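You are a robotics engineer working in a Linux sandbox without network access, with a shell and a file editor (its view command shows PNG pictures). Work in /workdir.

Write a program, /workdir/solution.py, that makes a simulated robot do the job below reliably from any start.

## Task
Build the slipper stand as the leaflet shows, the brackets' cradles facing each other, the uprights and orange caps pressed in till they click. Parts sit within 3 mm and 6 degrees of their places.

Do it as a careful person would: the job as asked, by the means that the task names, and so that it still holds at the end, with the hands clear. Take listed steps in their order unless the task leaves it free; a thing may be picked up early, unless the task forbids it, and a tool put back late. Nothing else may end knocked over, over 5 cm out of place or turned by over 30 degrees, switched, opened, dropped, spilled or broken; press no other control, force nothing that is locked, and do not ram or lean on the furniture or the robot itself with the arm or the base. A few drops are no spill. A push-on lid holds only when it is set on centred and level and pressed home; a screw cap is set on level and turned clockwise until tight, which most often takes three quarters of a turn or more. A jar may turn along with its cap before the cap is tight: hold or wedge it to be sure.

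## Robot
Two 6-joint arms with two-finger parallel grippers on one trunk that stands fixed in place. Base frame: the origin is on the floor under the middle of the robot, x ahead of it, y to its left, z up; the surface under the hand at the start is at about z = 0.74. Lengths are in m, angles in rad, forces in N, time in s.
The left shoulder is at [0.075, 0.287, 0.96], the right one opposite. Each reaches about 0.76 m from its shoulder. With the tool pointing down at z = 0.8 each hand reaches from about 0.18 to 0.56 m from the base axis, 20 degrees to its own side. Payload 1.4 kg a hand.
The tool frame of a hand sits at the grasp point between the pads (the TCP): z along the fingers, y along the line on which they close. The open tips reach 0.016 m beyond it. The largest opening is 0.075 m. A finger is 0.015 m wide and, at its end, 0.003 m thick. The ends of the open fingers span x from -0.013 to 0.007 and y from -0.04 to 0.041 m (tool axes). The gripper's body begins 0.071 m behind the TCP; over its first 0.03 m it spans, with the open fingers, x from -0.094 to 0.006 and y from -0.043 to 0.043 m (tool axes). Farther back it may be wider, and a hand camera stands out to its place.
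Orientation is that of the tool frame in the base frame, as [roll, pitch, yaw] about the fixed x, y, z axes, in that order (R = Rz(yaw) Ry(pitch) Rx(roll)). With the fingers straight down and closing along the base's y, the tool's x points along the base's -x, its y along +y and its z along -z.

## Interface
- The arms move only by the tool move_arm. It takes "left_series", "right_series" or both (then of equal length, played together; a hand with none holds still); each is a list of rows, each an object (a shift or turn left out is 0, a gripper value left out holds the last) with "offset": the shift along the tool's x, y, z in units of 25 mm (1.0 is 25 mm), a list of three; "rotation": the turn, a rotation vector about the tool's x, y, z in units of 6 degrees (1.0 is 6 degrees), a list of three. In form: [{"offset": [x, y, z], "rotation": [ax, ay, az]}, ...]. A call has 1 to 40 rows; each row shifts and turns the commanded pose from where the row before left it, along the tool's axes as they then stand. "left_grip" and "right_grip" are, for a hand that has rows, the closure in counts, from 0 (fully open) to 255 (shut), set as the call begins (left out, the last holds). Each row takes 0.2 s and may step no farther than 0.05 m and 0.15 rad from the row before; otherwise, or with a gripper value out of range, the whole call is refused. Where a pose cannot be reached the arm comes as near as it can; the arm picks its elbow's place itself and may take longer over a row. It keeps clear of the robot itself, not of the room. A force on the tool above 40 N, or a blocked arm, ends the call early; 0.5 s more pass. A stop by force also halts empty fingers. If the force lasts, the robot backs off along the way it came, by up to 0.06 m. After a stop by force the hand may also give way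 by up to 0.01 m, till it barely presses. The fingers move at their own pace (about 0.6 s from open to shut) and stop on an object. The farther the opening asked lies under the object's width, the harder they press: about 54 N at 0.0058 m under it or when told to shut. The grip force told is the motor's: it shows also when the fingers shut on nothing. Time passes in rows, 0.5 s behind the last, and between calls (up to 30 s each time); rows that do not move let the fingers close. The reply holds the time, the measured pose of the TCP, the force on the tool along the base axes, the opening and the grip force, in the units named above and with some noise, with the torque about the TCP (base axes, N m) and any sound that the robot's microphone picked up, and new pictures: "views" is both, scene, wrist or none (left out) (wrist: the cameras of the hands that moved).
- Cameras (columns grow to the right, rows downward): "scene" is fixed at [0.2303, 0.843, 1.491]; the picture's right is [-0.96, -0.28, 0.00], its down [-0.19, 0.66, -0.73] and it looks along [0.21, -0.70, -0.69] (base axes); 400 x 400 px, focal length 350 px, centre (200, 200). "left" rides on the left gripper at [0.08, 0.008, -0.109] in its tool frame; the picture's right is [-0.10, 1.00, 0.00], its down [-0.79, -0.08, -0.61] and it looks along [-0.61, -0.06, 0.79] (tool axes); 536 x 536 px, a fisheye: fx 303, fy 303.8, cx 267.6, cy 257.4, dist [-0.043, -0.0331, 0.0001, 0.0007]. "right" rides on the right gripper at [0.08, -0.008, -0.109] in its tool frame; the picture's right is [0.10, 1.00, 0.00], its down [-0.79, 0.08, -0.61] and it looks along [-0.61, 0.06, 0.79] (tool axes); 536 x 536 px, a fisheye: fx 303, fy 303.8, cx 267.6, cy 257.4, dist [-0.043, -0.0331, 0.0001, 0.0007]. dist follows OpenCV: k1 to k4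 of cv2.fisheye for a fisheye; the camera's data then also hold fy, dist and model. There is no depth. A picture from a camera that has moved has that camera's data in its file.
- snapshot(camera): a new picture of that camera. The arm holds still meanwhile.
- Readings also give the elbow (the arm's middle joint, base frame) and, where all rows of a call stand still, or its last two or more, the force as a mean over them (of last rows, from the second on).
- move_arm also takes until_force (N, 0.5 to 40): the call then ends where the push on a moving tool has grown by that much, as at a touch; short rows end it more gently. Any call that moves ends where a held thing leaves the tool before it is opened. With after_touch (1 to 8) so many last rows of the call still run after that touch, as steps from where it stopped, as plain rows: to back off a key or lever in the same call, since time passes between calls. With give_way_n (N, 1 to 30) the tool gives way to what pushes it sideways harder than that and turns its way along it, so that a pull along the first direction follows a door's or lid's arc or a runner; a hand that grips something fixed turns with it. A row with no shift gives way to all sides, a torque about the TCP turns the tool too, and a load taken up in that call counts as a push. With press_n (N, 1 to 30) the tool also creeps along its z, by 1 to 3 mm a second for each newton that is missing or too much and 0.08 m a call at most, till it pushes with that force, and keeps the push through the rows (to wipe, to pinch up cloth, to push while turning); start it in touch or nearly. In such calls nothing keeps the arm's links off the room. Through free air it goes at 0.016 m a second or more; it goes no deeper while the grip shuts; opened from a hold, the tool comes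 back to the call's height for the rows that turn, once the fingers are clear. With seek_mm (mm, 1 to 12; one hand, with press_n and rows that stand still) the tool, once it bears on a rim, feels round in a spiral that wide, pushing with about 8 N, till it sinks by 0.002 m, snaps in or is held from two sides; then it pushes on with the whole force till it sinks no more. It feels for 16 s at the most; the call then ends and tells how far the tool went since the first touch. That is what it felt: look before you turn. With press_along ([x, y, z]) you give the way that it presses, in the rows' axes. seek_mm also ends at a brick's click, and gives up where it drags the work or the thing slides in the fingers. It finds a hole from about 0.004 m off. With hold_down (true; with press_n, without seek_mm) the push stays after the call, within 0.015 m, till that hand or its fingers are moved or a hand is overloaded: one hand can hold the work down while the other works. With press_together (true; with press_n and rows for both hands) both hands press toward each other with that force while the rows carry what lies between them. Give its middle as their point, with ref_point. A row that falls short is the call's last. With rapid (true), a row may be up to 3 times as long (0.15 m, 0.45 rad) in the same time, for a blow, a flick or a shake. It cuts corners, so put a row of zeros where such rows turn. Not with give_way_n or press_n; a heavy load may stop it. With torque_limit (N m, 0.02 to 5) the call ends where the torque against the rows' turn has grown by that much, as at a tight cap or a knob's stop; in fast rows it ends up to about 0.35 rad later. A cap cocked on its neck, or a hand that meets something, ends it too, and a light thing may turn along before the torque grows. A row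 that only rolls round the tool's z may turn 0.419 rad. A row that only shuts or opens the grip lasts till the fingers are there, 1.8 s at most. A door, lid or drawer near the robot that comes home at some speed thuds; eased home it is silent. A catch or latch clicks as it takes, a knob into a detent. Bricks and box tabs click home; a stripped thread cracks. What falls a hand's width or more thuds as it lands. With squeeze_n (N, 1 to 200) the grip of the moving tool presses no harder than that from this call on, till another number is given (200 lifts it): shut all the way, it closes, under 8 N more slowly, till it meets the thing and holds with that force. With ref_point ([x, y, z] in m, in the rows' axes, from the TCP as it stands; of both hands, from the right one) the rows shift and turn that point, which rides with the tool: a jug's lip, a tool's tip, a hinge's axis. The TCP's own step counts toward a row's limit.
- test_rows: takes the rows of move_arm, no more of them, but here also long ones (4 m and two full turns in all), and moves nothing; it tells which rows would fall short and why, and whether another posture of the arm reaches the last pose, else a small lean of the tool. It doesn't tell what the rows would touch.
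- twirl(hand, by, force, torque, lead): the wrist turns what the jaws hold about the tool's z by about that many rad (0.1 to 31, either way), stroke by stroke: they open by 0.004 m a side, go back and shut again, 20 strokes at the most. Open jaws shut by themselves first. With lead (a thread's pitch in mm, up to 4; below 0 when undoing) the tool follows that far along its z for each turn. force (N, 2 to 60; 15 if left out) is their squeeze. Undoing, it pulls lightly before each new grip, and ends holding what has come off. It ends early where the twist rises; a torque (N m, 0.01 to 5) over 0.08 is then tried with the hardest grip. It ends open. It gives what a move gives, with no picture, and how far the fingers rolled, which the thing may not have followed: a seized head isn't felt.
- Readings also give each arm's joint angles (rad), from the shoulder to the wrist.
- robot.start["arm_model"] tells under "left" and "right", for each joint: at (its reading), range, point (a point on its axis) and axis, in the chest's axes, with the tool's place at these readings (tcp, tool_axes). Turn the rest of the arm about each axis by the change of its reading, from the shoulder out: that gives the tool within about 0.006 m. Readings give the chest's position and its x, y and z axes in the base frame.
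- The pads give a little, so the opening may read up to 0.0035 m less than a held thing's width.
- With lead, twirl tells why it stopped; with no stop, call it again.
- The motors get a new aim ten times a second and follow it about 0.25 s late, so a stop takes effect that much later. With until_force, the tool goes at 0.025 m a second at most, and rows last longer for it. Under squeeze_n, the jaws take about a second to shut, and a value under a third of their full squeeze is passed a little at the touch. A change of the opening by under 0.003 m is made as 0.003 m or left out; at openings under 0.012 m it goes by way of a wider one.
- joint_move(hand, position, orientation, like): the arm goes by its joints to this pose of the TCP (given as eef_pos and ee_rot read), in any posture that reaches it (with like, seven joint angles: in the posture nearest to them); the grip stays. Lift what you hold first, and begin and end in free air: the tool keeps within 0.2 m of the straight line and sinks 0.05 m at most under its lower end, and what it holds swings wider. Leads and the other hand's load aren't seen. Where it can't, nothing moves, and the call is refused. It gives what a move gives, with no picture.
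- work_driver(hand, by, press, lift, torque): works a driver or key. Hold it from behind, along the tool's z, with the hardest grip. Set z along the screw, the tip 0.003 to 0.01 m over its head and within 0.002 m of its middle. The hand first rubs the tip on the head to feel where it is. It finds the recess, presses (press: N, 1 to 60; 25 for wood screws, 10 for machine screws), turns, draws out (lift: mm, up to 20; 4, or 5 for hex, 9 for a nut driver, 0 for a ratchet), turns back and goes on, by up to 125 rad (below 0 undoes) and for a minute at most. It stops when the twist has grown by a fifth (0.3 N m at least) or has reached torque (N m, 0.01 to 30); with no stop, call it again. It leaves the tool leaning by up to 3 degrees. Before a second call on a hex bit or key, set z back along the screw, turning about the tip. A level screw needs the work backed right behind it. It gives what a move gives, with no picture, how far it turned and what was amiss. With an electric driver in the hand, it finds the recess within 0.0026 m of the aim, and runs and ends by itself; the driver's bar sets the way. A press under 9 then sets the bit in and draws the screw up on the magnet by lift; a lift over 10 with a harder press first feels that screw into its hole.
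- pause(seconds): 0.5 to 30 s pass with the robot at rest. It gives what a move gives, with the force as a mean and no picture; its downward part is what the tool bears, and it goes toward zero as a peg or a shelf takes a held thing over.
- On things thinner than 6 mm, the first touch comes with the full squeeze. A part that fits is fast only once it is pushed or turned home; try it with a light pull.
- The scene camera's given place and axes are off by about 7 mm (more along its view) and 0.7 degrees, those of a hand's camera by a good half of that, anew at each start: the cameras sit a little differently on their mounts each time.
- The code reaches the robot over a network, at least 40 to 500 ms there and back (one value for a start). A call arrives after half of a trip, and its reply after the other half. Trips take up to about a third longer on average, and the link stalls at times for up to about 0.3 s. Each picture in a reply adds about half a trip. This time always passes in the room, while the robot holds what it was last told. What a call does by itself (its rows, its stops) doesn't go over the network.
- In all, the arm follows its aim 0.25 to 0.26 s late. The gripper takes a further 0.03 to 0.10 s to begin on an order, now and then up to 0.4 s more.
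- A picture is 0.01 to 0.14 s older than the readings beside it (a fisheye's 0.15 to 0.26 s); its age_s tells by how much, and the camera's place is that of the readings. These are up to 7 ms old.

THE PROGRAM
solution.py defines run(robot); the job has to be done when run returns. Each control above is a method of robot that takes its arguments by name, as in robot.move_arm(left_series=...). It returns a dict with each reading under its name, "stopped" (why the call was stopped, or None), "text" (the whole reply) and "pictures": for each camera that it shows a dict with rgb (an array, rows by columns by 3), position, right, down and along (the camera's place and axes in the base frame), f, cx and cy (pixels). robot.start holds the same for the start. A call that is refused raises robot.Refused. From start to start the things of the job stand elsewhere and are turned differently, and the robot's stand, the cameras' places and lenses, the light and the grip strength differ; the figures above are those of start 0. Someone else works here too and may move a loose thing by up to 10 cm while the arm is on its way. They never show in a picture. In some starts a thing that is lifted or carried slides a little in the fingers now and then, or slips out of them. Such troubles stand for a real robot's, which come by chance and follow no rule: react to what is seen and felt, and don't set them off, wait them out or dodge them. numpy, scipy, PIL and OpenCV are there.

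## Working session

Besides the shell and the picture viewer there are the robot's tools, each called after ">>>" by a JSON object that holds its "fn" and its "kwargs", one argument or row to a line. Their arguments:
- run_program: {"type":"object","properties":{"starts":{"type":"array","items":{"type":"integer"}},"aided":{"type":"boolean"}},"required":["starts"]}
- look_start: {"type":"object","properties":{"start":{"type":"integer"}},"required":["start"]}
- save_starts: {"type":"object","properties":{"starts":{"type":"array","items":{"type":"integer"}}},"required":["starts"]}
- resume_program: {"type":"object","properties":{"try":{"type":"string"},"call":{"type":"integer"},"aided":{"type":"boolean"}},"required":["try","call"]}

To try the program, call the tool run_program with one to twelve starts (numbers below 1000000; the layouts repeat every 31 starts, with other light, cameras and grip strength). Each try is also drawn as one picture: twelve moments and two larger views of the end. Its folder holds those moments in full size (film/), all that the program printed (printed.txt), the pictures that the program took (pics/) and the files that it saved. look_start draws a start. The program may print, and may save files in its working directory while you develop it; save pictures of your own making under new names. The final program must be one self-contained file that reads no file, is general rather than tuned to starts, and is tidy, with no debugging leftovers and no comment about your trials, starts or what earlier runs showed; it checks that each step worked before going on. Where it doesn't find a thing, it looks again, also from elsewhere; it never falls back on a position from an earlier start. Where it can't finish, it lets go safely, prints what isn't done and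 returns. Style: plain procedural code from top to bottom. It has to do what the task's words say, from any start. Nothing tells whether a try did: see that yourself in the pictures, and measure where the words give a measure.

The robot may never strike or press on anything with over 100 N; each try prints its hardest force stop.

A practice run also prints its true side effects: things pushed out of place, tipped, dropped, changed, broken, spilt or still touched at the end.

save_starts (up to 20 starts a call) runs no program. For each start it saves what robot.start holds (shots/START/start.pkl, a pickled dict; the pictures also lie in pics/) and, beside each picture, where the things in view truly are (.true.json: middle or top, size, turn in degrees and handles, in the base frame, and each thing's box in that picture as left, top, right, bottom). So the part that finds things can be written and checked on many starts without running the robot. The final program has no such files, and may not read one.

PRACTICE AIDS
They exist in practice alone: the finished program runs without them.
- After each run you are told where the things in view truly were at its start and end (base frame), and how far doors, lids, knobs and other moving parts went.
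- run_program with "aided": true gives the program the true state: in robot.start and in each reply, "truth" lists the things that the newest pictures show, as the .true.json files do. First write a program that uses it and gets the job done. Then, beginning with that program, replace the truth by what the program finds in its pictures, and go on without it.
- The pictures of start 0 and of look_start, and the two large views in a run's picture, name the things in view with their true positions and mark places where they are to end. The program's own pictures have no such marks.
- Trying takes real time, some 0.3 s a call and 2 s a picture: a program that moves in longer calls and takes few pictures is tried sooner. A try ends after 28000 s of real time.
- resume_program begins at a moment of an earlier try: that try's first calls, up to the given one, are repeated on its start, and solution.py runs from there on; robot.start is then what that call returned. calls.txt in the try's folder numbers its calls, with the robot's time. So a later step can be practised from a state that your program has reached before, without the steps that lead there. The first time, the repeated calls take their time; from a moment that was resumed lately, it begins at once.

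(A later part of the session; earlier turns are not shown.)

```bash
cd /workdir && cat src/3_sight.py src/4_arm.py
```

```text
# ---------------------------------------------------------------- sight

def new_view(picture):
    axes = np.c_[picture['right'], picture['down'], picture['along']]
    return dict(rgb=picture['rgb'].astype(np.float32), dist=picture.get('dist'),
                focal=np.array([picture['f'], picture.get('fy', picture['f'])]),
                centre=np.array([picture['cx'], picture['cy']]),
                camera=pose(picture['position'], Rotation.from_matrix(axes).as_rotvec()))


def bulge(view, angle):
    return 1 + np.polyval(np.r_[view['dist'][::-1], 0], np.minimum(angle, 1.25) ** 2)


def project(view, points):
    """Pixels of points in the camera's frame."""
    if view['dist'] is None:
        return view['centre'] + view['focal'] * points[..., :2] / np.maximum(points[..., 2:], 1e-3)
    off = norm(points[..., :2], axis=-1, keepdims=True) + 1e-12
    angle = np.arctan2(off, points[..., 2:])
    return view['centre'] + view['focal'] * points[..., :2] * angle * bulge(view, angle) / off


def rays(view, pixels):
    flat = (pixels - view['centre']) / view['focal']
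    angle = seen = norm(flat, axis=-1, keepdims=True)
    for _ in range(6):
        angle = seen / bulge(view, angle)
    return np.concatenate([np.sin(angle) * unit(flat), np.cos(angle)], -1)


def in_picture(view, pixels, margin=5):
    inside = ((pixels > margin) & (pixels < np.array(view['rgb'].shape[1::-1]) - 1 - margin)).all(-1)
    return inside & (norm(pixels - view['centre'], axis=-1) < 0.955 * view['focal'][0] - margin)


def sample(image, pixels):
    flat = pixels.reshape(-1, 2).astype(np.float32)
    padded = np.vstack([flat, np.zeros((4096 - len(flat) % 4096, 2), np.float32)]).reshape(-1, 4096, 2)
    values = cv2.remap(image, padded, None, cv2.INTER_LINEAR, borderMode=cv2.BORDER_REPLICATE)
    return values.reshape((-1,) + image.shape[2:])[:len(flat)].reshape(pixels.shape[:-1] + image.shape[2:])


def cast(bodies, eye, ways):
    """How far rays from the eye get, and the stuff and the number of the body that they meet."""
    depth, stuff, which = np.full(len(ways), 9.0), np.zeros(len(ways), int), np.full(len(ways), -1)
    for k, (shape, T) in enumerate(bodies):
        origin, local = (eye - T[:3, 3]) @ T[:3, :3], ways @ T[:3, :3]
        for s in shape:
            to = s['middle'] - origin
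            gap = to @ to - s['radius'] ** 2
            near = np.flatnonzero(local @ to > (np.sqrt(gap) if gap > 0 else -9))
            height = s['planes'][:, :3] @ origin + s['planes'][:, 3]
            front = height > 0
            if len(near) and front.any():
                closing = -local[near] @ s['planes'][:, :3].T
                enter = (height[front] / np.maximum(closing[:, front], 1e-9)).max(1)
                leave = (height[~front] / np.minimum(closing[:, ~front], -1e-9)).min(1, initial=9)
                hit = (enter < leave) & (enter < depth[near])
                depth[near[hit]], stuff[near[hit]], which[near[hit]] = enter[hit], s['stuff'], k
    return depth, stuff, which


def outline(shape, T, eye, spacing):
    """Rows of place, outward direction and stuff, spaced by an angle along the outlines as the eye sees them."""
    origin, rows = (eye - T[:3, 3]) @ T[:3, :3], [np.zeros((0, 7))]
    for s in shape:
        front = s['planes'][:, :3] @ origin + s['planes'][:, 3] > 0
        edges = s['edges'][front[s['edges'][:, 2]] != front[s['edges'][:, 3]]]
        if not s['outlined'] or not len(edges):
            continue
        a, b = s['corners'][edges[:, 0]] - origin, s['corners'][edges[:, 1]] - origin
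        span = np.r_[0, np.cumsum(norm(unit(a) - unit(b), axis=1))]
        along = np.interp(np.arange(spacing / 2, span[-1], spacing), span, np.arange(len(span)))
        e, share = along.astype(int), along[:, None] % 1
        share = share * norm(a[e], axis=1)[:, None] / (
            share * norm(a[e], axis=1)[:, None] + (1 - share) * norm(b[e], axis=1)[:, None])
        out = unit(np.cross(a, b))
        out *= np.sign(out @ (origin - s['middle']))[:, None]
        rows.append(np.c_[carry(T, origin + a[e] + share * (b - a)[e]), out[e] @ T[:3, :3].T,
                          np.full(len(e), s['stuff'])])
    return np.vstack(rows)


def expected_edges(view, bodies, use):
    """The visible outline points of the bodies numbered in use at which the stuff changes."""
    eye, to_camera = view['camera'][:3, 3], inv(view['camera'])
    rows = [outline(*bodies[k], eye, 4 / view['focal'][0]) for k in use]
    rows = np.c_[np.vstack(rows), np.repeat(use, [len(r) for r in rows])]
    rows = rows[in_picture(view, project(view, carry(to_camera, rows[:, :3])))]
    way = unit(rows[:, :3] - eye)
    probes = [unit(way + step / view['focal'][0] * rows[:, 3:6]) for step in (0.5, 3, -0.5, -2)]
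    depth, stuff, which = (a.reshape(4, -1) for a in cast(bodies, eye, np.vstack(probes)))
    far = norm(rows[:, :3] - eye, axis=1)
    keep = ((depth[0] > far - 0.003) & (depth[2] > far - 0.012) & (which[2] == rows[:, 7]) & (stuff[2] == rows[:, 6])
            & (stuff[0] == stuff[1]) & (stuff[2] == stuff[3]) & (stuff[0] != stuff[2])
            & ~(np.isin(stuff[0], BLACK + (HOLE,)) & np.isin(stuff[2], BLACK)))
    points, out, way = rows[keep, :3], rows[keep, 3:6], way[keep]
    pixels = project(view, carry(to_camera, points))
    along, across = (project(view, carry(to_camera, points + 1e-5 * d)) - pixels for d in (np.cross(way, out), out))
    normal = unit(along[:, ::-1] * (1, -1))
    gain = (across * normal).sum(1)[:, None] / 1e-5
    return dict(points=points, pixels=pixels, normal=normal * np.sign(gain), slope=out * np.abs(gain),
                body=which[2, keep], inner=stuff[2, keep], outer=stuff[0, keep])


def tones(rgb):
    """Log brightness, warmth (wood) and redness (the caps)."""
    total = rgb.sum(-1) + 40
    return np.log(total), (rgb[..., 0] - rgb[..., 2]) / total, (rgb[..., 0] - rgb[..., 1]) / total


def find_edges(view, edges, reach):
    """For each expected point the outward offset in pixels of an edge of the right kind, its weight, and
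    how much brighter its outside is."""
    steps = np.arange(-reach - 3, reach + 3.01, 0.5)
    lines = edges['pixels'][:, None] + steps[:, None] * edges['normal'][:, None]
    beside = edges['normal'][:, None, ::-1] * (1, -1)
    colour = sum(sample(view['rgb'], lines + k * beside) for k in (-1, 0, 1)) / 3
    rise = norm(colour[:, 4:] + colour[:, 3:-1] - colour[:, 1:-3] - colour[:, :-4], axis=2)[:, 3:-3] / 3
    inside, outside, steps = tones(colour[:, :-10]), tones(colour[:, 10:]), steps[5:-5]
    light, warm, red = (b - a for a, b in zip(inside, outside))
    sides = edges['inner'][:, None], edges['outer'][:, None]
    orange, hole, dark, wood = ([np.isin(s, kinds) for s in sides] for kinds in (ORANGE, HOLE, BLACK, (WOOD, PEG)))
    kind = np.select(orange + hole + dark + [wood[0] & wood[1]] + wood,
                     [-red / 0.08, red / 0.08, light / 0.4, -light / 0.4, light / 0.6, -light / 0.6,
                      1.5 * np.abs(light), -warm / 0.06, warm / 0.06], np.abs(light) / 0.4)
    weight = np.clip(kind, 0, 1) * np.minimum(1, rise / (0.01 * np.exp(np.maximum(inside[0], outside[0])) + 2))
    peak = np.zeros(rise.shape, bool)
    peak[:, 1:-1] = (rise[:, 1:-1] >= rise[:, :-2]) & (rise[:, 1:-1] > rise[:, 2:])
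    strongest = (rise * (weight > 0.3)).max(1, keepdims=True) + 1e-6
    score = weight * peak * np.sqrt(np.minimum(rise / strongest, 1)) * np.exp(-0.5 * (steps / reach) ** 2)
    row, k = np.arange(len(score)), np.clip(score.argmax(1), 1, len(steps) - 2)
    curve = np.minimum(rise[row, k - 1] - 2 * rise[row, k] + rise[row, k + 1], -1e-6)
    offset = steps[k] + 0.25 * np.clip((rise[row, k - 1] - rise[row, k + 1]) / curve, -1, 1)
    return offset, weight[row, k] * (score[row, k] > 0.25), np.tanh(light[row, k])


def shifted(pivot, six):
    return pivot @ twist(six) @ inv(pivot)


def fit(view, bodies, use, groups, reaches):
    """Moves groups of bodies till the outlines of the bodies in use lie on the picture's edges.

    A group is its members' numbers, a pivot and the covariance of a twist about that; later groups ride on
    earlier ones. Returns the twists, the first one's new covariance, and for each body how many outline
    points were expected and how many were found."""
    shift = np.zeros(6 * len(groups) + 1)
    prior = block_diag(*[inv(doubt) for _, _, doubt in groups], 4)
    for reach in reaches:
        moved, twists = list(bodies), shift[:-1].reshape(-1, 6)
        for (members, pivot, _), six in list(zip(groups, twists))[::-1]:
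            moved = [(s, shifted(pivot, six) @ T if k in members else T) for k, (s, T) in enumerate(moved)]
        edges = expected_edges(view, moved, use)
        offset, weight, glare = find_edges(view, edges, reach)
        columns = []
        for (members, pivot, _), six in zip(groups, twists):
            slope = edges['slope'] @ pivot[:3, :3] * np.isin(edges['body'], members)[:, None]
            columns += [slope, np.cross(carry(inv(pivot), edges['points']) - six[:3], slope)]
        J = np.column_stack(columns + [glare])
        wanted = offset + J[:, :-1] @ shift[:-1]
        for width in reach / np.array([1, 2, 3, 4, 4]):
            w = 0.25 * weight / (1 + ((wanted - J @ shift) / max(width, 0.7)) ** 2) ** 2
            information = J.T @ (w[:, None] * J) + prior
            shift = np.linalg.solve(information, J.T @ (w * wanted))
    found = (np.abs(wanted - J @ shift) < 1) & (weight > 0)
    return (shift[:-1].reshape(-1, 6), inv(information)[:6, :6],
            np.bincount(edges['body'], minlength=len(bodies)), np.bincount(edges['body'], found, len(bodies)))


def spread(*sigmas):
    """A covariance from three or one sigmas for the place in mm, and three or one for the turn in degrees."""
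    return np.diag(np.r_[np.broadcast_to(sigmas[0], 3) / 1000, np.broadcast_to(sigmas[1], 3) * DEG] ** 2)


def likeness(view, hidden):
    """Pictures of how dark and how wooden each pixel looks, weighted by, and with, a third that is 0 where hidden."""
    light, warm, _ = tones(view['rgb'])
    level = np.exp(light - np.percentile(light[~hidden], 80))
    dark, wood = np.clip((0.55 - level) / 0.25, 0, 1), np.clip(warm / 0.1, 0, 1) * np.clip((level - 0.3) / 0.25, 0, 1)
    return (np.dstack([dark, wood, np.ones_like(dark)]) * ~hidden[..., None]).astype(np.float32)


def agreement(image, pixels, stuff):
    """For each set of pixels, the correlation of a likeness picture with the stuff expected there."""
    values = sample(image, pixels)
    weight = values[..., 2:] * ((pixels > 0) & (pixels < image.shape[0] - 1)).all(-1, keepdims=True)
    total = weight.sum(1, keepdims=True) + 1e-6
    seen = values[..., :2] / np.maximum(values[..., 2:], 1e-3)
    wanted = np.c_[np.isin(stuff, (DARK, CLOTH)), np.isin(stuff, (WOOD, PEG, ORANGE))]
    a, b = (v - (v * weight).sum(1, keepdims=True) / total for v in (seen, wanted))
    return ((a * b * weight).sum(1) / np.sqrt((a * a * weight).sum(1) * (b * b * weight).sum(1) + 25)).mean(1)


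# ---------------------------------------------------------------- arms

JOINTS = [0, 1, 3, 4, 5, 6]
AXES = np.array([Z, Y, Y, Y, X, Z])
FRICTION = np.array([7, 24, 18, 22, 16, 11]) / 1000
STIFFNESS = np.array([80, 80, 80, 18, 10, 10])
BACKLASH = np.array([2, 3, 3, 4, 4, 4]) / 1000
FIRST_DOUBT = np.diag(np.r_[0.018, 0.018, 0.008, 0.01, 0.01, 0.025, 0.015, 0.012, 0.012, 0.045, 0.025, 0.04,
                            0.0025, 0.0025, 0.005, [0.006] * 3, BACKLASH] ** 2)
FULL_OPENING = 0.075


def read_pose(reply, hand):
    return pose(reply[hand + '_eef_pos'], Rotation.from_euler('xyz', reply[hand + '_ee_rot']).as_rotvec())


def new_arm(robot, hand):
    """An arm's state. Its joint angles count from the posture in which it points straight up.

    errors holds how the truth differs from the readings: the base's pose, the joints' zeros, the
    camera's mount and the joints' backlash of the moment."""
    start, model = robot.start, robot.start['arm_model'][hand]
    chest = np.eye(4)
    chest[:3] = np.c_[np.transpose(start['chest axes']), start['chest position']]
    upright = np.array([0, 0, 0, 0, 0, np.pi / 2, 0])
    T, points, signs = chest, [], []
    for j, axis in zip(JOINTS, AXES):
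        point, way = np.array(model['point'][j]), unit(np.array(model['axis'][j]))
        points.append(carry(T, [point])[0])
        signs.append(np.sign(T[:3, :3] @ way @ axis))
        T = T @ pose(point) @ spin(way, upright[j] - model['at'][j]) @ pose(-point)
    points[0][2] = points[1][2]
    points[4] = points[5] = np.array([points[3][0], points[3][1], points[4][2]])
    links = np.diff(np.vstack([[0, 0, 0], *points, carry(T, [model['tcp']])]), axis=0)
    links[1:, 1] = 0
    tool = read_pose(start, hand)
    arm = dict(robot=robot, hand=hand, links=links, board=np.eye(4), command=tool, held=None, parked=False,
               limits=np.sort((np.array(model['range']) - upright[:, None])[JOINTS] * np.c_[signs], axis=1),
               mount=inv(tool) @ new_view(start['pictures'][hand])['camera'], errors=np.zeros(24),
               doubt=FIRST_DOUBT, located=False, lag=np.array([-FRICTION, FRICTION]), sense=np.zeros(6), grip=0)
    arm['q'] = arm['aim'] = joints(arm, tool)
    take_reply(arm, start)
    return arm


def frames(arm, q):
    """The frames of the six joints and the tool as the readings have them, in the base frame."""
    out = [np.eye(4)]
    for j, axis in enumerate(AXES):
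        out.append(out[-1] @ pose(arm['links'][j], q[..., j, None] * axis))
    return out[1:] + [out[-1] @ pose(arm['links'][6])]


def joints(arm, T):
    """The inverse of frames."""
    links = arm['links']
    wrist = T[..., :3, 3] - T[..., :3, :3] @ links[6] - links[0]
    swing = np.arctan2(wrist[..., 1], wrist[..., 0])
    R = spin(Z, -swing) @ T
    pitch = np.arctan2(R[..., 0, 2], R[..., 2, 2]) % (2 * np.pi)
    out = norm(wrist[..., :2], axis=-1) - links[1, 0] - links[4, 2] * np.sin(pitch)
    up = wrist[..., 2] - links[4, 2] * np.cos(pitch)
    a, b = norm(links[2]), norm(links[3])
    bend = np.arccos(np.clip((out ** 2 + up ** 2 - a * a - b * b) / (2 * a * b), -1, 1))
    shoulder = np.arctan2(out, up) - np.arctan2(b * np.sin(bend), a + b * np.cos(bend))
    elbow = bend - np.arctan2(links[3, 0], links[3, 2])
    return np.stack([swing, shoulder, elbow, pitch - shoulder - elbow, -np.arcsin(np.clip(R[..., 1, 2], -1, 1)),
                     np.arctan2(R[..., 1, 0], R[..., 1, 1])], -1)


def base_of(arm, errors=None):
    """The base frame's true pose on the board."""
    return twist((arm['errors'] if errors is None else errors)[..., :6]) @ inv(arm['board'])


def true_frames(arm, q, errors=None):
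    errors = arm['errors'] if errors is None else errors
    return [base_of(arm, errors) @ T for T in frames(arm, q + errors[..., 6:12] + errors[..., 18:])]


def tool_of(arm, q=None):
    return true_frames(arm, arm['q'] if q is None else q)[6]


def joints_for(arm, T):
    """The readings at which the tool truly has this pose."""
    return joints(arm, inv(base_of(arm)) @ T) - arm['errors'][6:12] - arm['errors'][18:]


def camera_of(arm, q, errors=None):
    errors = arm['errors'] if errors is None else errors
    return true_frames(arm, q, errors)[6] @ arm['mount'] @ twist(errors[..., 12:18])


def jacobian(arm, q, point):
    F = np.array(true_frames(arm, q)[:6])
    axes = np.einsum('jab,jb->ja', F[:, :3, :3], AXES)
    return np.c_[np.cross(axes, point - F[:, :3, 3]), axes].T


def learn(arm, measure, shift, before, after):
    """Takes a measured twist of a pose that depends on the arm's errors into these errors."""
    now = measure(arm['errors'])
    J = untwist(inv(now) @ measure(arm['errors'] + 1e-5 * np.eye(24))).T / 1e-5
    gain = arm['doubt'] @ J.T @ inv(before)
    for _ in range(3):
        arm['errors'] = arm['errors'] + gain @ untwist(inv(measure(arm['errors'])) @ now @ twist(shift))
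    arm['doubt'] = arm['doubt'] - gain @ (before - after) @ gain.T


def doubt_of(arm, measure, doubt):
    J = untwist(inv(measure(arm['errors'])) @ measure(arm['errors'] + 1e-5 * np.eye(24))).T / 1e-5
    return J @ doubt @ J.T


def take_reply(arm, reply):
    """Notes the readings. What was known of the backlash fades as the arm moves."""
    hand = arm['hand']
    q = joints(arm, read_pose(reply, hand))
    kept = np.r_[np.ones(18), np.full(6, np.exp(-norm(q - arm['q']) / 0.4))]
    arm.update(q=q, errors=arm['errors'] * kept, width=reply[hand + '_grip_width'], stopped=reply['stopped'],
               doubt=arm['doubt'] * np.outer(kept, kept) + np.diag(np.pad(BACKLASH, (18, 0)) ** 2 * (1 - kept ** 2)),
               force=np.array(reply[hand + '_ft_force']), text=reply['text'])


def resync(arm):
    """Makes the commanded pose a known one again after a call that ended early."""
    T = frames(arm, arm['q'])[6]
    take_reply(arm, arm['robot'].joint_move(hand=arm['hand'], position=T[:3, 3].tolist(),
                                            orientation=Rotation.from_matrix(T[:3, :3]).as_euler('xyz').tolist()))
    arm.update(command=T, aim=joints(arm, T))


def send(arm, aims, opening=None, **options):
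    """Commands a series of joint angles, one or more rows each, and the fingers' opening."""
    hand, series = arm['hand'], [arm['aim']]
    for aim in aims:
        step = untwist(inv(frames(arm, series[-1])[6]) @ frames(arm, aim)[6])
        count = int(max(norm(step[:3]) / 0.045, norm(step[3:]) / 0.14)) + 1
        series += list(np.linspace(series[-1], aim, count + 1)[1:])
    if opening is not None:
        arm['grip'] = int(round(255 * (1 - np.clip(opening / FULL_OPENING, 0, 1))))
    for first in range(1, len(series), 40):
        poses = frames(arm, np.array(series[first:first + 40]))[6]
        steps = untwist(inv(np.concatenate([[arm['command']], poses[:-1]])) @ poses)
        rows = [{'offset': (s[:3] / 0.025).tolist(), 'rotation': (s[3:] / (6 * DEG)).tolist()} for s in steps]
        take_reply(arm, arm['robot'].move_arm(**{hand + '_series': rows, hand + '_grip': arm['grip']}, **options))
        arm.update(command=poses[-1], aim=series[first + len(poses) - 1], parked=False)
        if arm['stopped'] or 'out of reach' in arm['text']:
            return False
    return True


def lag_of(arm, sense):
    """How far the command has to lead joints that move in this sense (-1 to 1)."""
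    return arm['lag'].mean(0) + sense * (arm['lag'][1] - arm['lag'][0]) / 2


def follow(arm, path, opening=None):
    """Moves through joint angles, leading each joint by its friction, which it learns on the way."""
    aims, last, run = [], arm['q'], np.zeros(6)
    for q in path:
        arm['sense'] = np.clip(arm['sense'] + (q - last) / 0.003, -1, 1)
        run = np.where(run * (q - last) < 0, 0, run) + q - last
        aims.append(q + lag_of(arm, arm['sense']))
        last = q
    if not send(arm, aims + aims[-1:], opening):
        resync(arm)
        return False
    lag = arm['aim'] - arm['q']
    for j in np.flatnonzero((np.abs(run) > 0.02) & (np.abs(lag) < 2 * FRICTION + 0.01)):
        arm['lag'][int(run[j] > 0), j] += 0.5 * (lag[j] - arm['lag'][int(run[j] > 0), j])
    return True


def eased(corners, counts):
    """Rows along a broken line in joint space that start and end gently; counts are the legs' lengths in rows."""
    marks = np.r_[0, np.cumsum(counts) + 1e-6 * np.arange(1, len(counts) + 1)]
    t = np.linspace(0, 1, int(np.ceil(1.3 * marks[-1])) + 2)[1:]
    t = (t - 0.6 * np.sin(2 * np.pi * t) / (2 * np.pi)) * marks[-1]
    return np.array([np.interp(t, marks, column) for column in np.transpose(corners)]).T


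def glide(arm, goal, pace=0.012, opening=None):
    """Moves the tool in a straight line, by about pace a row."""
    now = tool_of(arm)
    step = untwist(inv(now) @ goal)
    count = max(norm(step[:3]) / pace, norm(step[3:]) / (4 * pace))
    return follow(arm, joints_for(arm, now @ twist(eased([np.zeros(6), step], [count]))), opening)


def miss_of(arm, goal, point):
    """How far a point on the tool is from where it would be with the tool at the goal, and the turn that is missing."""
    now = tool_of(arm)
    return np.r_[(carry(goal, [point]) - carry(now, [point]))[0], untwist(goal @ inv(now))[3:]]


def nudge(arm, miss, point, slack):
    """One small correction. Joints that would have to turn back by very little are left alone."""
    J = jacobian(arm, arm['q'], carry(tool_of(arm), [point])[0]) / slack[:, None]
    effort = np.array([60., 60, 60, 40, 40, 40])
    for _ in range(2):
        step = np.linalg.solve(J.T @ J + np.diag(effort ** 2), J.T @ (miss / slack))
        effort[(step * arm['sense'] < 0) & (np.abs(step) < 0.3 * FRICTION)] *= 6
    step[np.abs(step) < 0.0007] = 0
    sense, lag = np.sign(step), arm['aim'] - arm['q']
    lead = np.where(sense * lag > 0.75 * sense * lag_of(arm, sense), lag, 0.85 * lag_of(arm, sense))
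    arm['sense'] = np.where(sense == 0, arm['sense'], sense)
    return send(arm, [np.where(sense == 0, arm['aim'], arm['q'] + step + lead)])


def settle(arm, goal, point, slack, tries=6):
    """Corrects the tool's pose by the readings till it is within the slack (place of the point, turn)."""
    for _ in range(tries):
        miss = miss_of(arm, goal, point)
        if (np.abs(miss) < slack).all():
            return True
        if not nudge(arm, miss, point, slack):
            resync(arm)
    return (np.abs(miss_of(arm, goal, point)) < 2 * slack).all()
```

```bash
cd /workdir && cat src/5_look.py src/6_plan.py
```

```text
# ---------------------------------------------------------------- looking

def scene_picture(reply):
    """The scene camera's view, and its likeness picture without the arms."""
    view = new_view(reply['pictures']['scene'])
    hidden = np.zeros(view['rgb'].shape[:2], np.uint8)
    for arm in ARMS.values():
        F = frames(arm, arm['q'])
        line = [F[1][:3, 3], F[2][:3, 3], F[3][:3, 3], F[4][:3, 3], F[6][:3, 3] - 0.03 * F[6][:3, 2]]
        for point in carry(inv(view['camera']), np.vstack([np.linspace(a, b, 8) for a, b in zip(line, line[1:])])):
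            if point[2] > 0.1:
                radius = int(0.065 * view['focal'][0] / point[2])
                cv2.circle(hidden, project(view, point).astype(int).tolist(), radius, 1, -1)
    return view, likeness(view, hidden > 0)


def find_board(view, image):
    """The board's pose in the base frame, from the scene camera, and how well it agrees with the picture."""
    best = np.array([0.45, 0.06, 0])
    for step, counts, blur in ((0.02, (9, 12, 3), 3), (0.005, (4, 4, 4), 1.5)):
        eye = carry(inv(pose((best[0], best[1], 0.752), Z * best[2])), [view['camera'][:3, 3]])[0]
        ways = unit(grid(np.arange(-0.2, 0.22, 0.018), np.arange(-0.48, 0.5, 0.018), [0]) - eye)
        depth, stuff, _ = cast([(BOARD, np.eye(4)), (SHAPES['bottom'], pose(STAND_X * X))], eye, ways)
        tries = best + grid(*(np.arange(-n, n + 1) for n in counts)) * (step, step, 3 * step)
        boards = pose(tries * (1, 1, 0) + 0.752 * Z, tries * Z)
        pixels = project(view, carry(inv(view['camera']) @ boards, eye + np.minimum(depth, 1.5)[:, None] * ways))
        scores = agreement(cv2.GaussianBlur(image, (0, 0), blur), pixels, stuff)
        best = tries[scores.argmax()]
    return boards[scores.argmax()], scores.max()


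def new_part(kind, T=None):
    """A part has a pose (None while it is lost) or an arm that holds it. What stands on the bottom rides with it."""
    PARTS.append(dict(kind=kind, number=len(PARTS) + 1, pose=T, arm=None, hold=None, rides=kind == 'bottom',
                      done=kind == 'bottom', seen=(0, 0)))
    return PARTS[-1]


def place_of(part):
    return part['pose'] if part['arm'] is None else tool_of(part['arm']) @ part['hold']


def hand_bodies(arm):
    T = tool_of(arm)
    return [(FINGERS[side], T @ pose(Y * side * arm['width'] / 2)) for side in (-1, 1)] + [(PALM, T)]


def bodies_seen_by(arm):
    """The board, the parts by their numbers (lost ones have no shape) and the hand."""
    parts = [([], np.eye(4)) if p['pose'] is None else (SHAPES[p['kind']], place_of(p)) for p in PARTS]
    return [(BOARD, np.eye(4))] + parts + hand_bodies(arm)


def measure_mount(arm, view):
    """Learns from the outlines of the fingers how the camera sits on the hand."""
    def mount(errors):
        return twist(errors[..., 12:18])

    view['camera'], doubt = camera_of(arm, arm['q']), doubt_of(arm, mount, arm['doubt'])
    reaches = (20, 14, 10, 6, 4, 3) if doubt[2, 2] > 0.002 ** 2 else (6, 4, 3)
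    twists, after, _, found = fit(view, hand_bodies(arm), [0, 1], [([0, 1, 2], view['camera'], doubt)], reaches)
    if found.sum() > 60:
        learn(arm, mount, untwist(inv(twist(twists[0]))), doubt, after)


def rough_match(view, bodies, own, doubt):
    """The twist of the bodies about the camera with which the picture's dark and wooden areas agree best."""
    pixels = grid(np.arange(4, 536, 7.), np.arange(4, 536, 7.))
    ways, camera = rays(view, pixels), view['camera']
    hidden = (cast(own, camera[:3, 3], ways @ camera[:3, :3].T)[1] > 0) | ~in_picture(view, pixels)
    hidden = cv2.dilate(hidden.reshape(76, 76).T.astype(np.uint8), np.ones((3, 3), np.uint8))
    image = likeness(view, cv2.resize(hidden, view['rgb'].shape[1::-1], interpolation=cv2.INTER_NEAREST) > 0)
    best, scatter = np.zeros(6), doubt
    for blur in (6, 4, 2.5, 1.5):
        eye, blurred = camera @ inv(twist(best)), cv2.GaussianBlur(image, (0, 0), blur)
        ways = rays(view, RANDOM.uniform(0, 536, (2500, 2))) @ eye[:3, :3].T
        depth, stuff, _ = cast(bodies, eye[:3, 3], ways)
        points, stuff = carry(inv(camera), eye[:3, 3] + depth[:, None] * ways)[stuff > 0], stuff[stuff > 0]
        for _ in range(3):
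            tries = RANDOM.multivariate_normal(best, scatter, 120)
            scores = agreement(blurred, project(view, carry(twist(tries), points)), stuff)
            elite = tries[np.argsort(scores - 0.001 * (tries @ inv(doubt) * tries).sum(1))[-20:]]
            best, scatter = elite.mean(0), 0.3 * scatter + 1.1 * np.cov(elite.T)
    return best


def leeway(part):
    """The pivot and the covariance of the small moves that a part may have made."""
    if part['arm'] is not None:
        return tool_of(part['arm']), spread((1.5, 1, 1.5), (0.7, 2, 0.7))
    T = part['pose']
    if part['kind'] == 'bottom':
        return T, spread((1.5, 1.5, 0.01), (0.003, 0.003, 0.5))
    if part['kind'] == 'tube' and T[2, 2] > 0.9:
        return pose(T[:3, 3] - 0.065 * T[:3, 2]), spread((1, 1, 0.5), (1.5, 1.5, 0.01))
    return pose(T[:3, 3]), spread((3, 3, 0.5), (0.5, 0.5, 2))


def locate(arm, view, watched=()):
    """Finds where the camera truly is, and with it the stand, the watched parts and what the hand holds.

    Where the picture agrees badly with what was known, it searches wider."""
    def camera(errors):
        return camera_of(arm, arm['q'], errors)

    view['camera'], bodies = camera(arm['errors']), bodies_seen_by(arm)
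    world = [0] + [p['number'] for p in PARTS if p['arm'] is None]
    known = [0] + [p['number'] for p in PARTS if p['done'] and p['kind'] in ('bottom', 'tube', 'bracket')]
    watched = [p for p in PARTS if p['arm'] is arm or any(p is w for w in watched) and p['pose'] is not None]
    groups = [([p['number'] for p in PARTS if p['rides']], *leeway(PARTS[0]))]
    groups += [([p['number']], *leeway(p)) for p in watched]
    use = sorted(set(known + [p['number'] for p in watched]))
    new, best = not arm['located'], (0,)
    for widening in (0.1, 0.1, 1) if new else (0, 0.03, 0.3):
        widened = arm['doubt'] + widening * FIRST_DOUBT * (np.arange(24) < 12)
        doubt, first = doubt_of(arm, camera, widened), np.zeros(6)
        if widening:
            own = [b for k, b in enumerate(bodies) if k not in world]
            first = rough_match(view, [bodies[k] for k in world], own, doubt)
        turn = shifted(view['camera'], first)
        moved = [(s, turn @ T if k in world else T) for k, (s, T) in enumerate(bodies)]
        pivots = [(members, turn @ pivot if members[0] in world else pivot, c) for members, pivot, c in groups]
        twists, after, count, found = fit(view, moved, use, [(world, view['camera'], doubt)] + pivots, (7, 5, 3, 2.5))
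        share = found[known].sum() / max(count[known].sum(), 80)
        if share > best[0] + 0.08:
            best = share, widened, twist(twists[0]) @ twist(first), doubt, after, twists[1:], count, found
        if best[0] > 0.72:
            break
    view['share'] = best[0]
    if best[0] < (0.68 if new else 0.5):
        return False
    _, arm['doubt'], move, doubt, after, twists, count, found = best
    learn(arm, camera, untwist(inv(move)), doubt, after)
    view['camera'], arm['located'] = camera(arm['errors']), True
    for (members, pivot, _), six in list(zip(groups, twists))[::-1]:
        for part in (PARTS[k - 1] for k in members):
            part['seen'] = count[part['number']], found[part['number']]
            if found[members].sum() > 0.4 * count[members].sum():
                key, move = ('pose', shifted(pivot, six)) if part['arm'] is None else ('hold', twist(six))
                part[key] = move @ part[key]
    return True


def look(arm, *watched):
    view = new_view(arm['robot'].snapshot(camera=arm['hand'])['pictures'][arm['hand']])
    arm['q'] = joints(arm, view['camera'] @ inv(arm['mount']))
    view['sure'] = locate(arm, view, watched)
    return view


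# ---------------------------------------------------------------- room to move

def beads(a, b, radius, spacing):
    """Balls (x, y, z, radius) along a line."""
    points = np.linspace(a, b, int(np.ceil(norm(np.subtract(b, a)) / spacing)) + 1)
    return np.c_[points, np.broadcast_to(radius, len(points))]


def finger_balls():
    rows = []
    for z in (0.013, 0.008, 0.002, -0.005, -0.013, -0.023, -0.034, -0.046, -0.058):
        x0, x1, inner, outer = (np.interp(-z, -FINGER[:, 0], column) for column in FINGER.T[1:])
        thick, thin = (outer - inner) / 2, (min(outer, 0.006) - inner) / 2
        row = beads((x1 - thick, inner + thick, z), (x0 + thin, inner + thin, z), 0, 0.005 + 0.7 * thick)
        row[:, 3] = np.linspace(thick, thin, len(row)) * 1.15
        rows.append(row)
    return np.vstack(rows + [beads((-0.082, 0.011, -0.068), (-0.005, 0.011, -0.068), 0.014, 0.016)])


FINGER_BALLS = finger_balls()
LINK_BALLS = {2: beads((-0.06, 0, 0.08), (-0.06, 0, 0.245), 0.046, 0.04),
              3: np.array([(-0.058, 0, 0.074, 0.046)]),
              6: np.vstack([np.c_[grid(np.linspace(-0.08, -0.008, 5), np.linspace(-0.034, 0.034, 5), [-0.082]),
                                  np.full(25, 0.02)],
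                            beads((-0.044, 0, -0.115), (-0.044, 0, -0.19), 0.036, 0.025),
                            beads((-0.005, 0, -0.122), (0.06, 0, -0.12), 0.012, 0.014), [(0.088, 0, -0.119, 0.026)]])}
PART_BALLS = {'tube': beads(-0.0685 * Z, 0.0685 * Z, 0.007, 0.01),
              'rod': beads(-0.147 * Z, 0.147 * Z, 0.0065, 0.012),
              'cap': np.array([(0, 0, 0, 0.012), (0, 0, -0.011, 0.005)]),
              'bracket': np.vstack([beads((-0.095, 0, z), (0.095, 0, z), 0.013, 0.016) for z in (0.01, 0.028)])}
LEAFLET = solid([(x, y, z) for x, z in ((0.2, TABLE_TOP), (0.33, 0.26), (0.45, TABLE_TOP)) for y in (-0.33, 0.33)], 0)
ROOM = [box((-1, 1), (-1, 1), (-0.1, TABLE_TOP), 0), LEAFLET, box((-0.05, 0.5), (0.45, 0.9), (TABLE_TOP, 0.09), 0)]
TRUNK = [box((-0.18, 0.178), (-0.44, 0.44), (0.83, 0.9), 0), cylinder(0.05, 0.9, 1.6, 0),
         cylinder(0.065, 0.9, 1.0, 0, pose((0.065, 0.3, 0))), cylinder(0.065, 0.9, 1.0, 0, pose((0.065, -0.3, 0)))]


def moved_balls(T, balls):
    centres = carry(T, balls[:, :3])
    return np.concatenate([centres, np.broadcast_to(balls[:, 3:], centres.shape[:-1] + (1,))], -1)


def hand_balls(opening):
    one = FINGER_BALLS + (0, opening / 2, 0, 0)
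    return np.vstack([one, one * (1, -1, 1, 1), LINK_BALLS[6]])


def arm_balls(arm, q, opening, load=None):
    """Balls that fill the forearm, the hand and what it holds."""
    F, hand = true_frames(arm, q), hand_balls(opening)
    if load is not None:
        hand = np.vstack([hand, moved_balls(load['hold'], PART_BALLS[load['kind']])])
    return np.concatenate([moved_balls(F[6], hand)] + [moved_balls(F[k], LINK_BALLS[k]) for k in (2, 3)], -2)


def obstacles(arm, but=None):
    parts = [(SHAPES[p['kind']], p['pose']) for p in PARTS if p['pose'] is not None and p['arm'] is None and p is not but]
    return [(BOARD[:1] + BOARD[2:] + ROOM, np.eye(4)), (TRUNK, base_of(arm))] + parts


def clearance(balls, bodies, horizon=0.02):
    """For each set of balls, its least gap to the bodies and a measure of how hemmed in it is."""
    flat = balls.reshape(-1, 4).astype(np.float32)
    low, high = (np.ascontiguousarray((flat[:, :3] + side * (flat[:, 3:] + horizon)).T) for side in (-1, 1))
    least, crowding = np.full(balls[..., 0, 0].size, horizon), np.zeros(balls[..., 0, 0].size)
    for shape, T in bodies:
        for s in (s for s in shape if s['stuff'] != HOLE):
            corners = carry(T, s['corners']).astype(np.float32)
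            a, b = corners.min(0), corners.max(0)
            near = np.flatnonzero((low[2] < b[2]) & (low[1] < b[1]) & (high[1] > a[1]))
            near = near[(low[0, near] < b[0]) & (high[0, near] > a[0]) & (high[2, near] > a[2])]
            if len(near):
                planes = (s['planes'] @ inv(T)).astype(np.float32)
                gap = np.full(len(least), horizon, np.float32)
                np.minimum.at(gap, near // balls.shape[-2],
                              (planes[:, :3] @ flat[near, :3].T + planes[:, 3:]).max(0) - flat[near, 3])
                least = np.minimum(least, gap)
                crowding += np.exp(-np.maximum(gap, 0) / 0.004) - np.exp(-horizon / 0.004)
    return least.reshape(balls.shape[:-2]), crowding.reshape(balls.shape[:-2])


def strain(arm, q):
    """How awkward joint angles are; infinite out of range, with a straight elbow or the wrist over the base."""
    low, high = np.maximum(arm['limits'][:, 0], (-1.7, -0.9, 0.42, -9, -1.3, -9)), arm['limits'][:, 1]
    room = np.minimum(q - low, np.minimum(high, (1.7, 9, 2.85, 9, 1.3, 9)) - q)
    wrist = 0.264 * np.sin(q[..., 1]) + 0.252 * np.sin(q[..., 1] + q[..., 2] - 0.24) + 0.074 * np.sin(q[..., 1:4].sum(-1))
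    cost = 2 * np.exp(-np.maximum(room, 0) / 0.12).sum(-1) + 0.4 * q[..., 4] ** 2 + 0.15 * q[..., 5] ** 2
    return np.where((room.min(-1) > 0.07) & (wrist > 0.08), cost + np.exp((0.08 - wrist) / 0.03), np.inf)


def route(arm, goal, opening):
    """Rows of joint angles that lead to the goal with room to spare, or None."""
    start, bodies = arm['q'], obstacles(arm)
    lifts = np.array([(0, -1, 0, 0, 0, 0), (0, 0, -1, 1, 0, 0), (0, -1, 0.6, 0.4, 0, 0), (0, 0, 0, -1, 0, 0)])
    best = (-np.inf, None)
    for size in (0.08, 0.16, 0.25, 0.35, 0.45, 0.55, 0.65, 0.75):
        vias = np.array([start, goal]) + size * (RANDOM.random((14, 2, 4)) * (1, 1, 1, 0.5) @ lifts
                                                 + RANDOM.normal(0, 0.15, (14, 2, 6)))
        vias[::2] += RANDOM.uniform(0, 0.4, (7, 2, 1)) * np.array([goal - start, start - goal])
        vias = np.clip(vias, arm['limits'][:, 0] + 0.08, arm['limits'][:, 1] - 0.08)
        vias[..., 2] = np.maximum(vias[..., 2], 0.45)
        paths = []
        for corners in [[start, goal]] * (best[1] is None) + [[start, *via, goal] for via in vias]:
            counts = (np.abs(np.diff(corners, axis=0)) * (12, 11, 10, 7, 6, 6)).sum(1) * 1.5
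            paths.append(np.vstack([start, eased(corners, counts)]))
        paths.sort(key=len)
        balls = arm_balls(arm, np.vstack(paths), opening, arm['held'])
        cuts = np.cumsum([len(p) for p in paths])[:-1]
        for path, gap, tips in zip(paths, np.split(clearance(balls, bodies, 0.03)[0], cuts),
                                   np.split(balls[:, 0, :3], cuts)):
            wanted = np.min([gap[end] - 0.002 + 0.2 * norm(tips - tips[end], axis=1) for end in (0, -1)], 0)
            spare = (gap - np.minimum(wanted, 0.025)).min()
            if spare > best[0] and gap.min() > min(0.003, gap[0] - 0.001):
                best = (spare, np.vstack([path[2:-1:2], path[-1:]]))
            if best[0] >= 0:
                return best[1]
    return best[1]


def travel(arm, goal, opening=None):
    """Takes the tool to a pose, round whatever is in the way. The other arm gets out of the way first."""
    for other in ARMS.values():
        if other is not arm and not other['parked']:
            park(other)
    path = route(arm, joints_for(arm, goal), max(arm['width'], opening or 0))
    return path is not None and follow(arm, path, opening)


def park(arm):
    side = 1 if arm['hand'] == 'left' else -1
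    path = route(arm, np.array([side * 0.45, -0.3, 1.75, 1.2, 0, 0]), arm['width'])
    arm['parked'] = path is not None and follow(arm, path)


def aimed(yaw, pitch):
    """The tool's turn for fingers that point down, tilted forward by pitch, the camera on the near side."""
    return spin(Z, yaw) @ spin(Y, np.pi - pitch)


def viewpoint(arm, point, distance, variety=0):
    """The cost and pose of the tool with which its camera best sees a point; variety is a random share of the cost."""
    turns, sight = aimed(*(grid(np.arange(-120, 121, 10), np.arange(-30, 61, 10)) * DEG).T), unit(Z - 0.25 * X)
    tools = pose(point) @ turns @ pose(-arm['mount'][:3, 3] - distance * sight)
    q = joints_for(arm, tools)
    cost = strain(arm, q) + 6 * (1 + tools[:, 2, :3] @ sight) + variety * RANDOM.random(len(q))
    cost[clearance(arm_balls(arm, q, arm['width'], arm['held']), obstacles(arm), 0.03)[0] < 0.02] = np.inf
    return cost.min(), tools[cost.argmin()]


# ---------------------------------------------------------------- grasps

def round_grasps(places, depth, step):
    """Grasps of a round part by the place on its axis and the slant (first index) and the side (second)."""
    holds = grid(places, np.arange(-180, 180, step) * DEG)
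    return (pose(holds[:, None, :1] * Z) @ aimed(np.arange(0, 360, 10) * DEG, holds[:, 1:]) @ pose(-depth * Z))


def bracket_grasps():
    """Across the width from above, or across the height from either side."""
    x, slant, side = grid(np.linspace(-0.05, 0.05, 5), np.arange(-60, 61, 10) * DEG, (0, np.pi)).T
    above = pose(np.c_[x, 0 * x - 0.002, 0 * x + 0.014]) @ aimed(side, slant) @ pose(-0.005 * Z)
    beside = [pose(np.c_[x, 0 * x, 0 * x + 0.0155]) @ spin(X, roll) @ aimed(side, slant) @ pose(-0.007 * Z)
              for roll in (-np.pi / 2, np.pi / 2)]
    return np.concatenate([above] + beside)[:, None]


GRASPS = {'tube': round_grasps(np.linspace(-0.06, 0.06, 9), 0.003, 10),
          'rod': round_grasps(np.linspace(-0.06, 0.06, 5), 0.004, 15),
          'cap': round_grasps([0.0], 0.009, 10),
          'bracket': bracket_grasps()}


def thickness(kind, hold):
    """A part's width between the fingers; hold is its pose in the tool's frame."""
    if kind == 'bracket':
        return np.where(np.abs(hold[..., 1, 2]) > 0.7, 0.031, 0.0215)
    return {'tube': 0.013, 'rod': 0.012, 'cap': 0.0236}[kind]


def raised(T, height):
    return pose(height * Z) @ T


def backed(T, distance):
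    """A tool pose drawn back, between straight up and along the fingers."""
    return pose(distance * unit(Z - T[..., :3, 2])) @ T


def grasp_costs(arm, part, seat, holds):
    """For each of the holds, the cost of the best grasp of the part in a seat, and that grasp."""
    kind = part['kind']
    grasps = GRASPS[kind][holds]
    tools = seat['pose'] @ grasps
    stages = np.array([tools, backed(tools, 0.022), backed(tools, 0.05), raised(tools, seat['depth'] + 0.015)])
    q = joints_for(arm, stages)
    focus = carry(inv(tools), [seat['focus']])[..., 0, :]
    in_sight = unit(carry(inv(arm['mount']), focus))[..., 2] > np.cos(42 * DEG)
    cost = strain(arm, q).max(0) + 1.5 * (1 + tools[..., 2, 2]) ** 2 + 12 * norm(focus, axis=-1)
    cost[~in_sight | (tools[..., 2, 2] > 0.2)] = np.inf
    fit_ones = np.isfinite(cost)
    if fit_ones.any():
        opening = np.max(thickness(kind, inv(grasps[fit_ones]))) + 0.016
        bodies = obstacles(arm, part) + [(SHAPES[kind], seat['pose'])]
        for stage in (0, 1, 2):
            fit_ones = np.isfinite(cost)
            gap, crowding = clearance(arm_balls(arm, q[stage][fit_ones], opening), bodies)
            cost[fit_ones] += np.where(gap > 0.0012, (2, 1, 1)[stage] * crowding, np.inf)
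    return cost.min(1), grasps[np.arange(len(grasps)), cost.argmin(1)]
```

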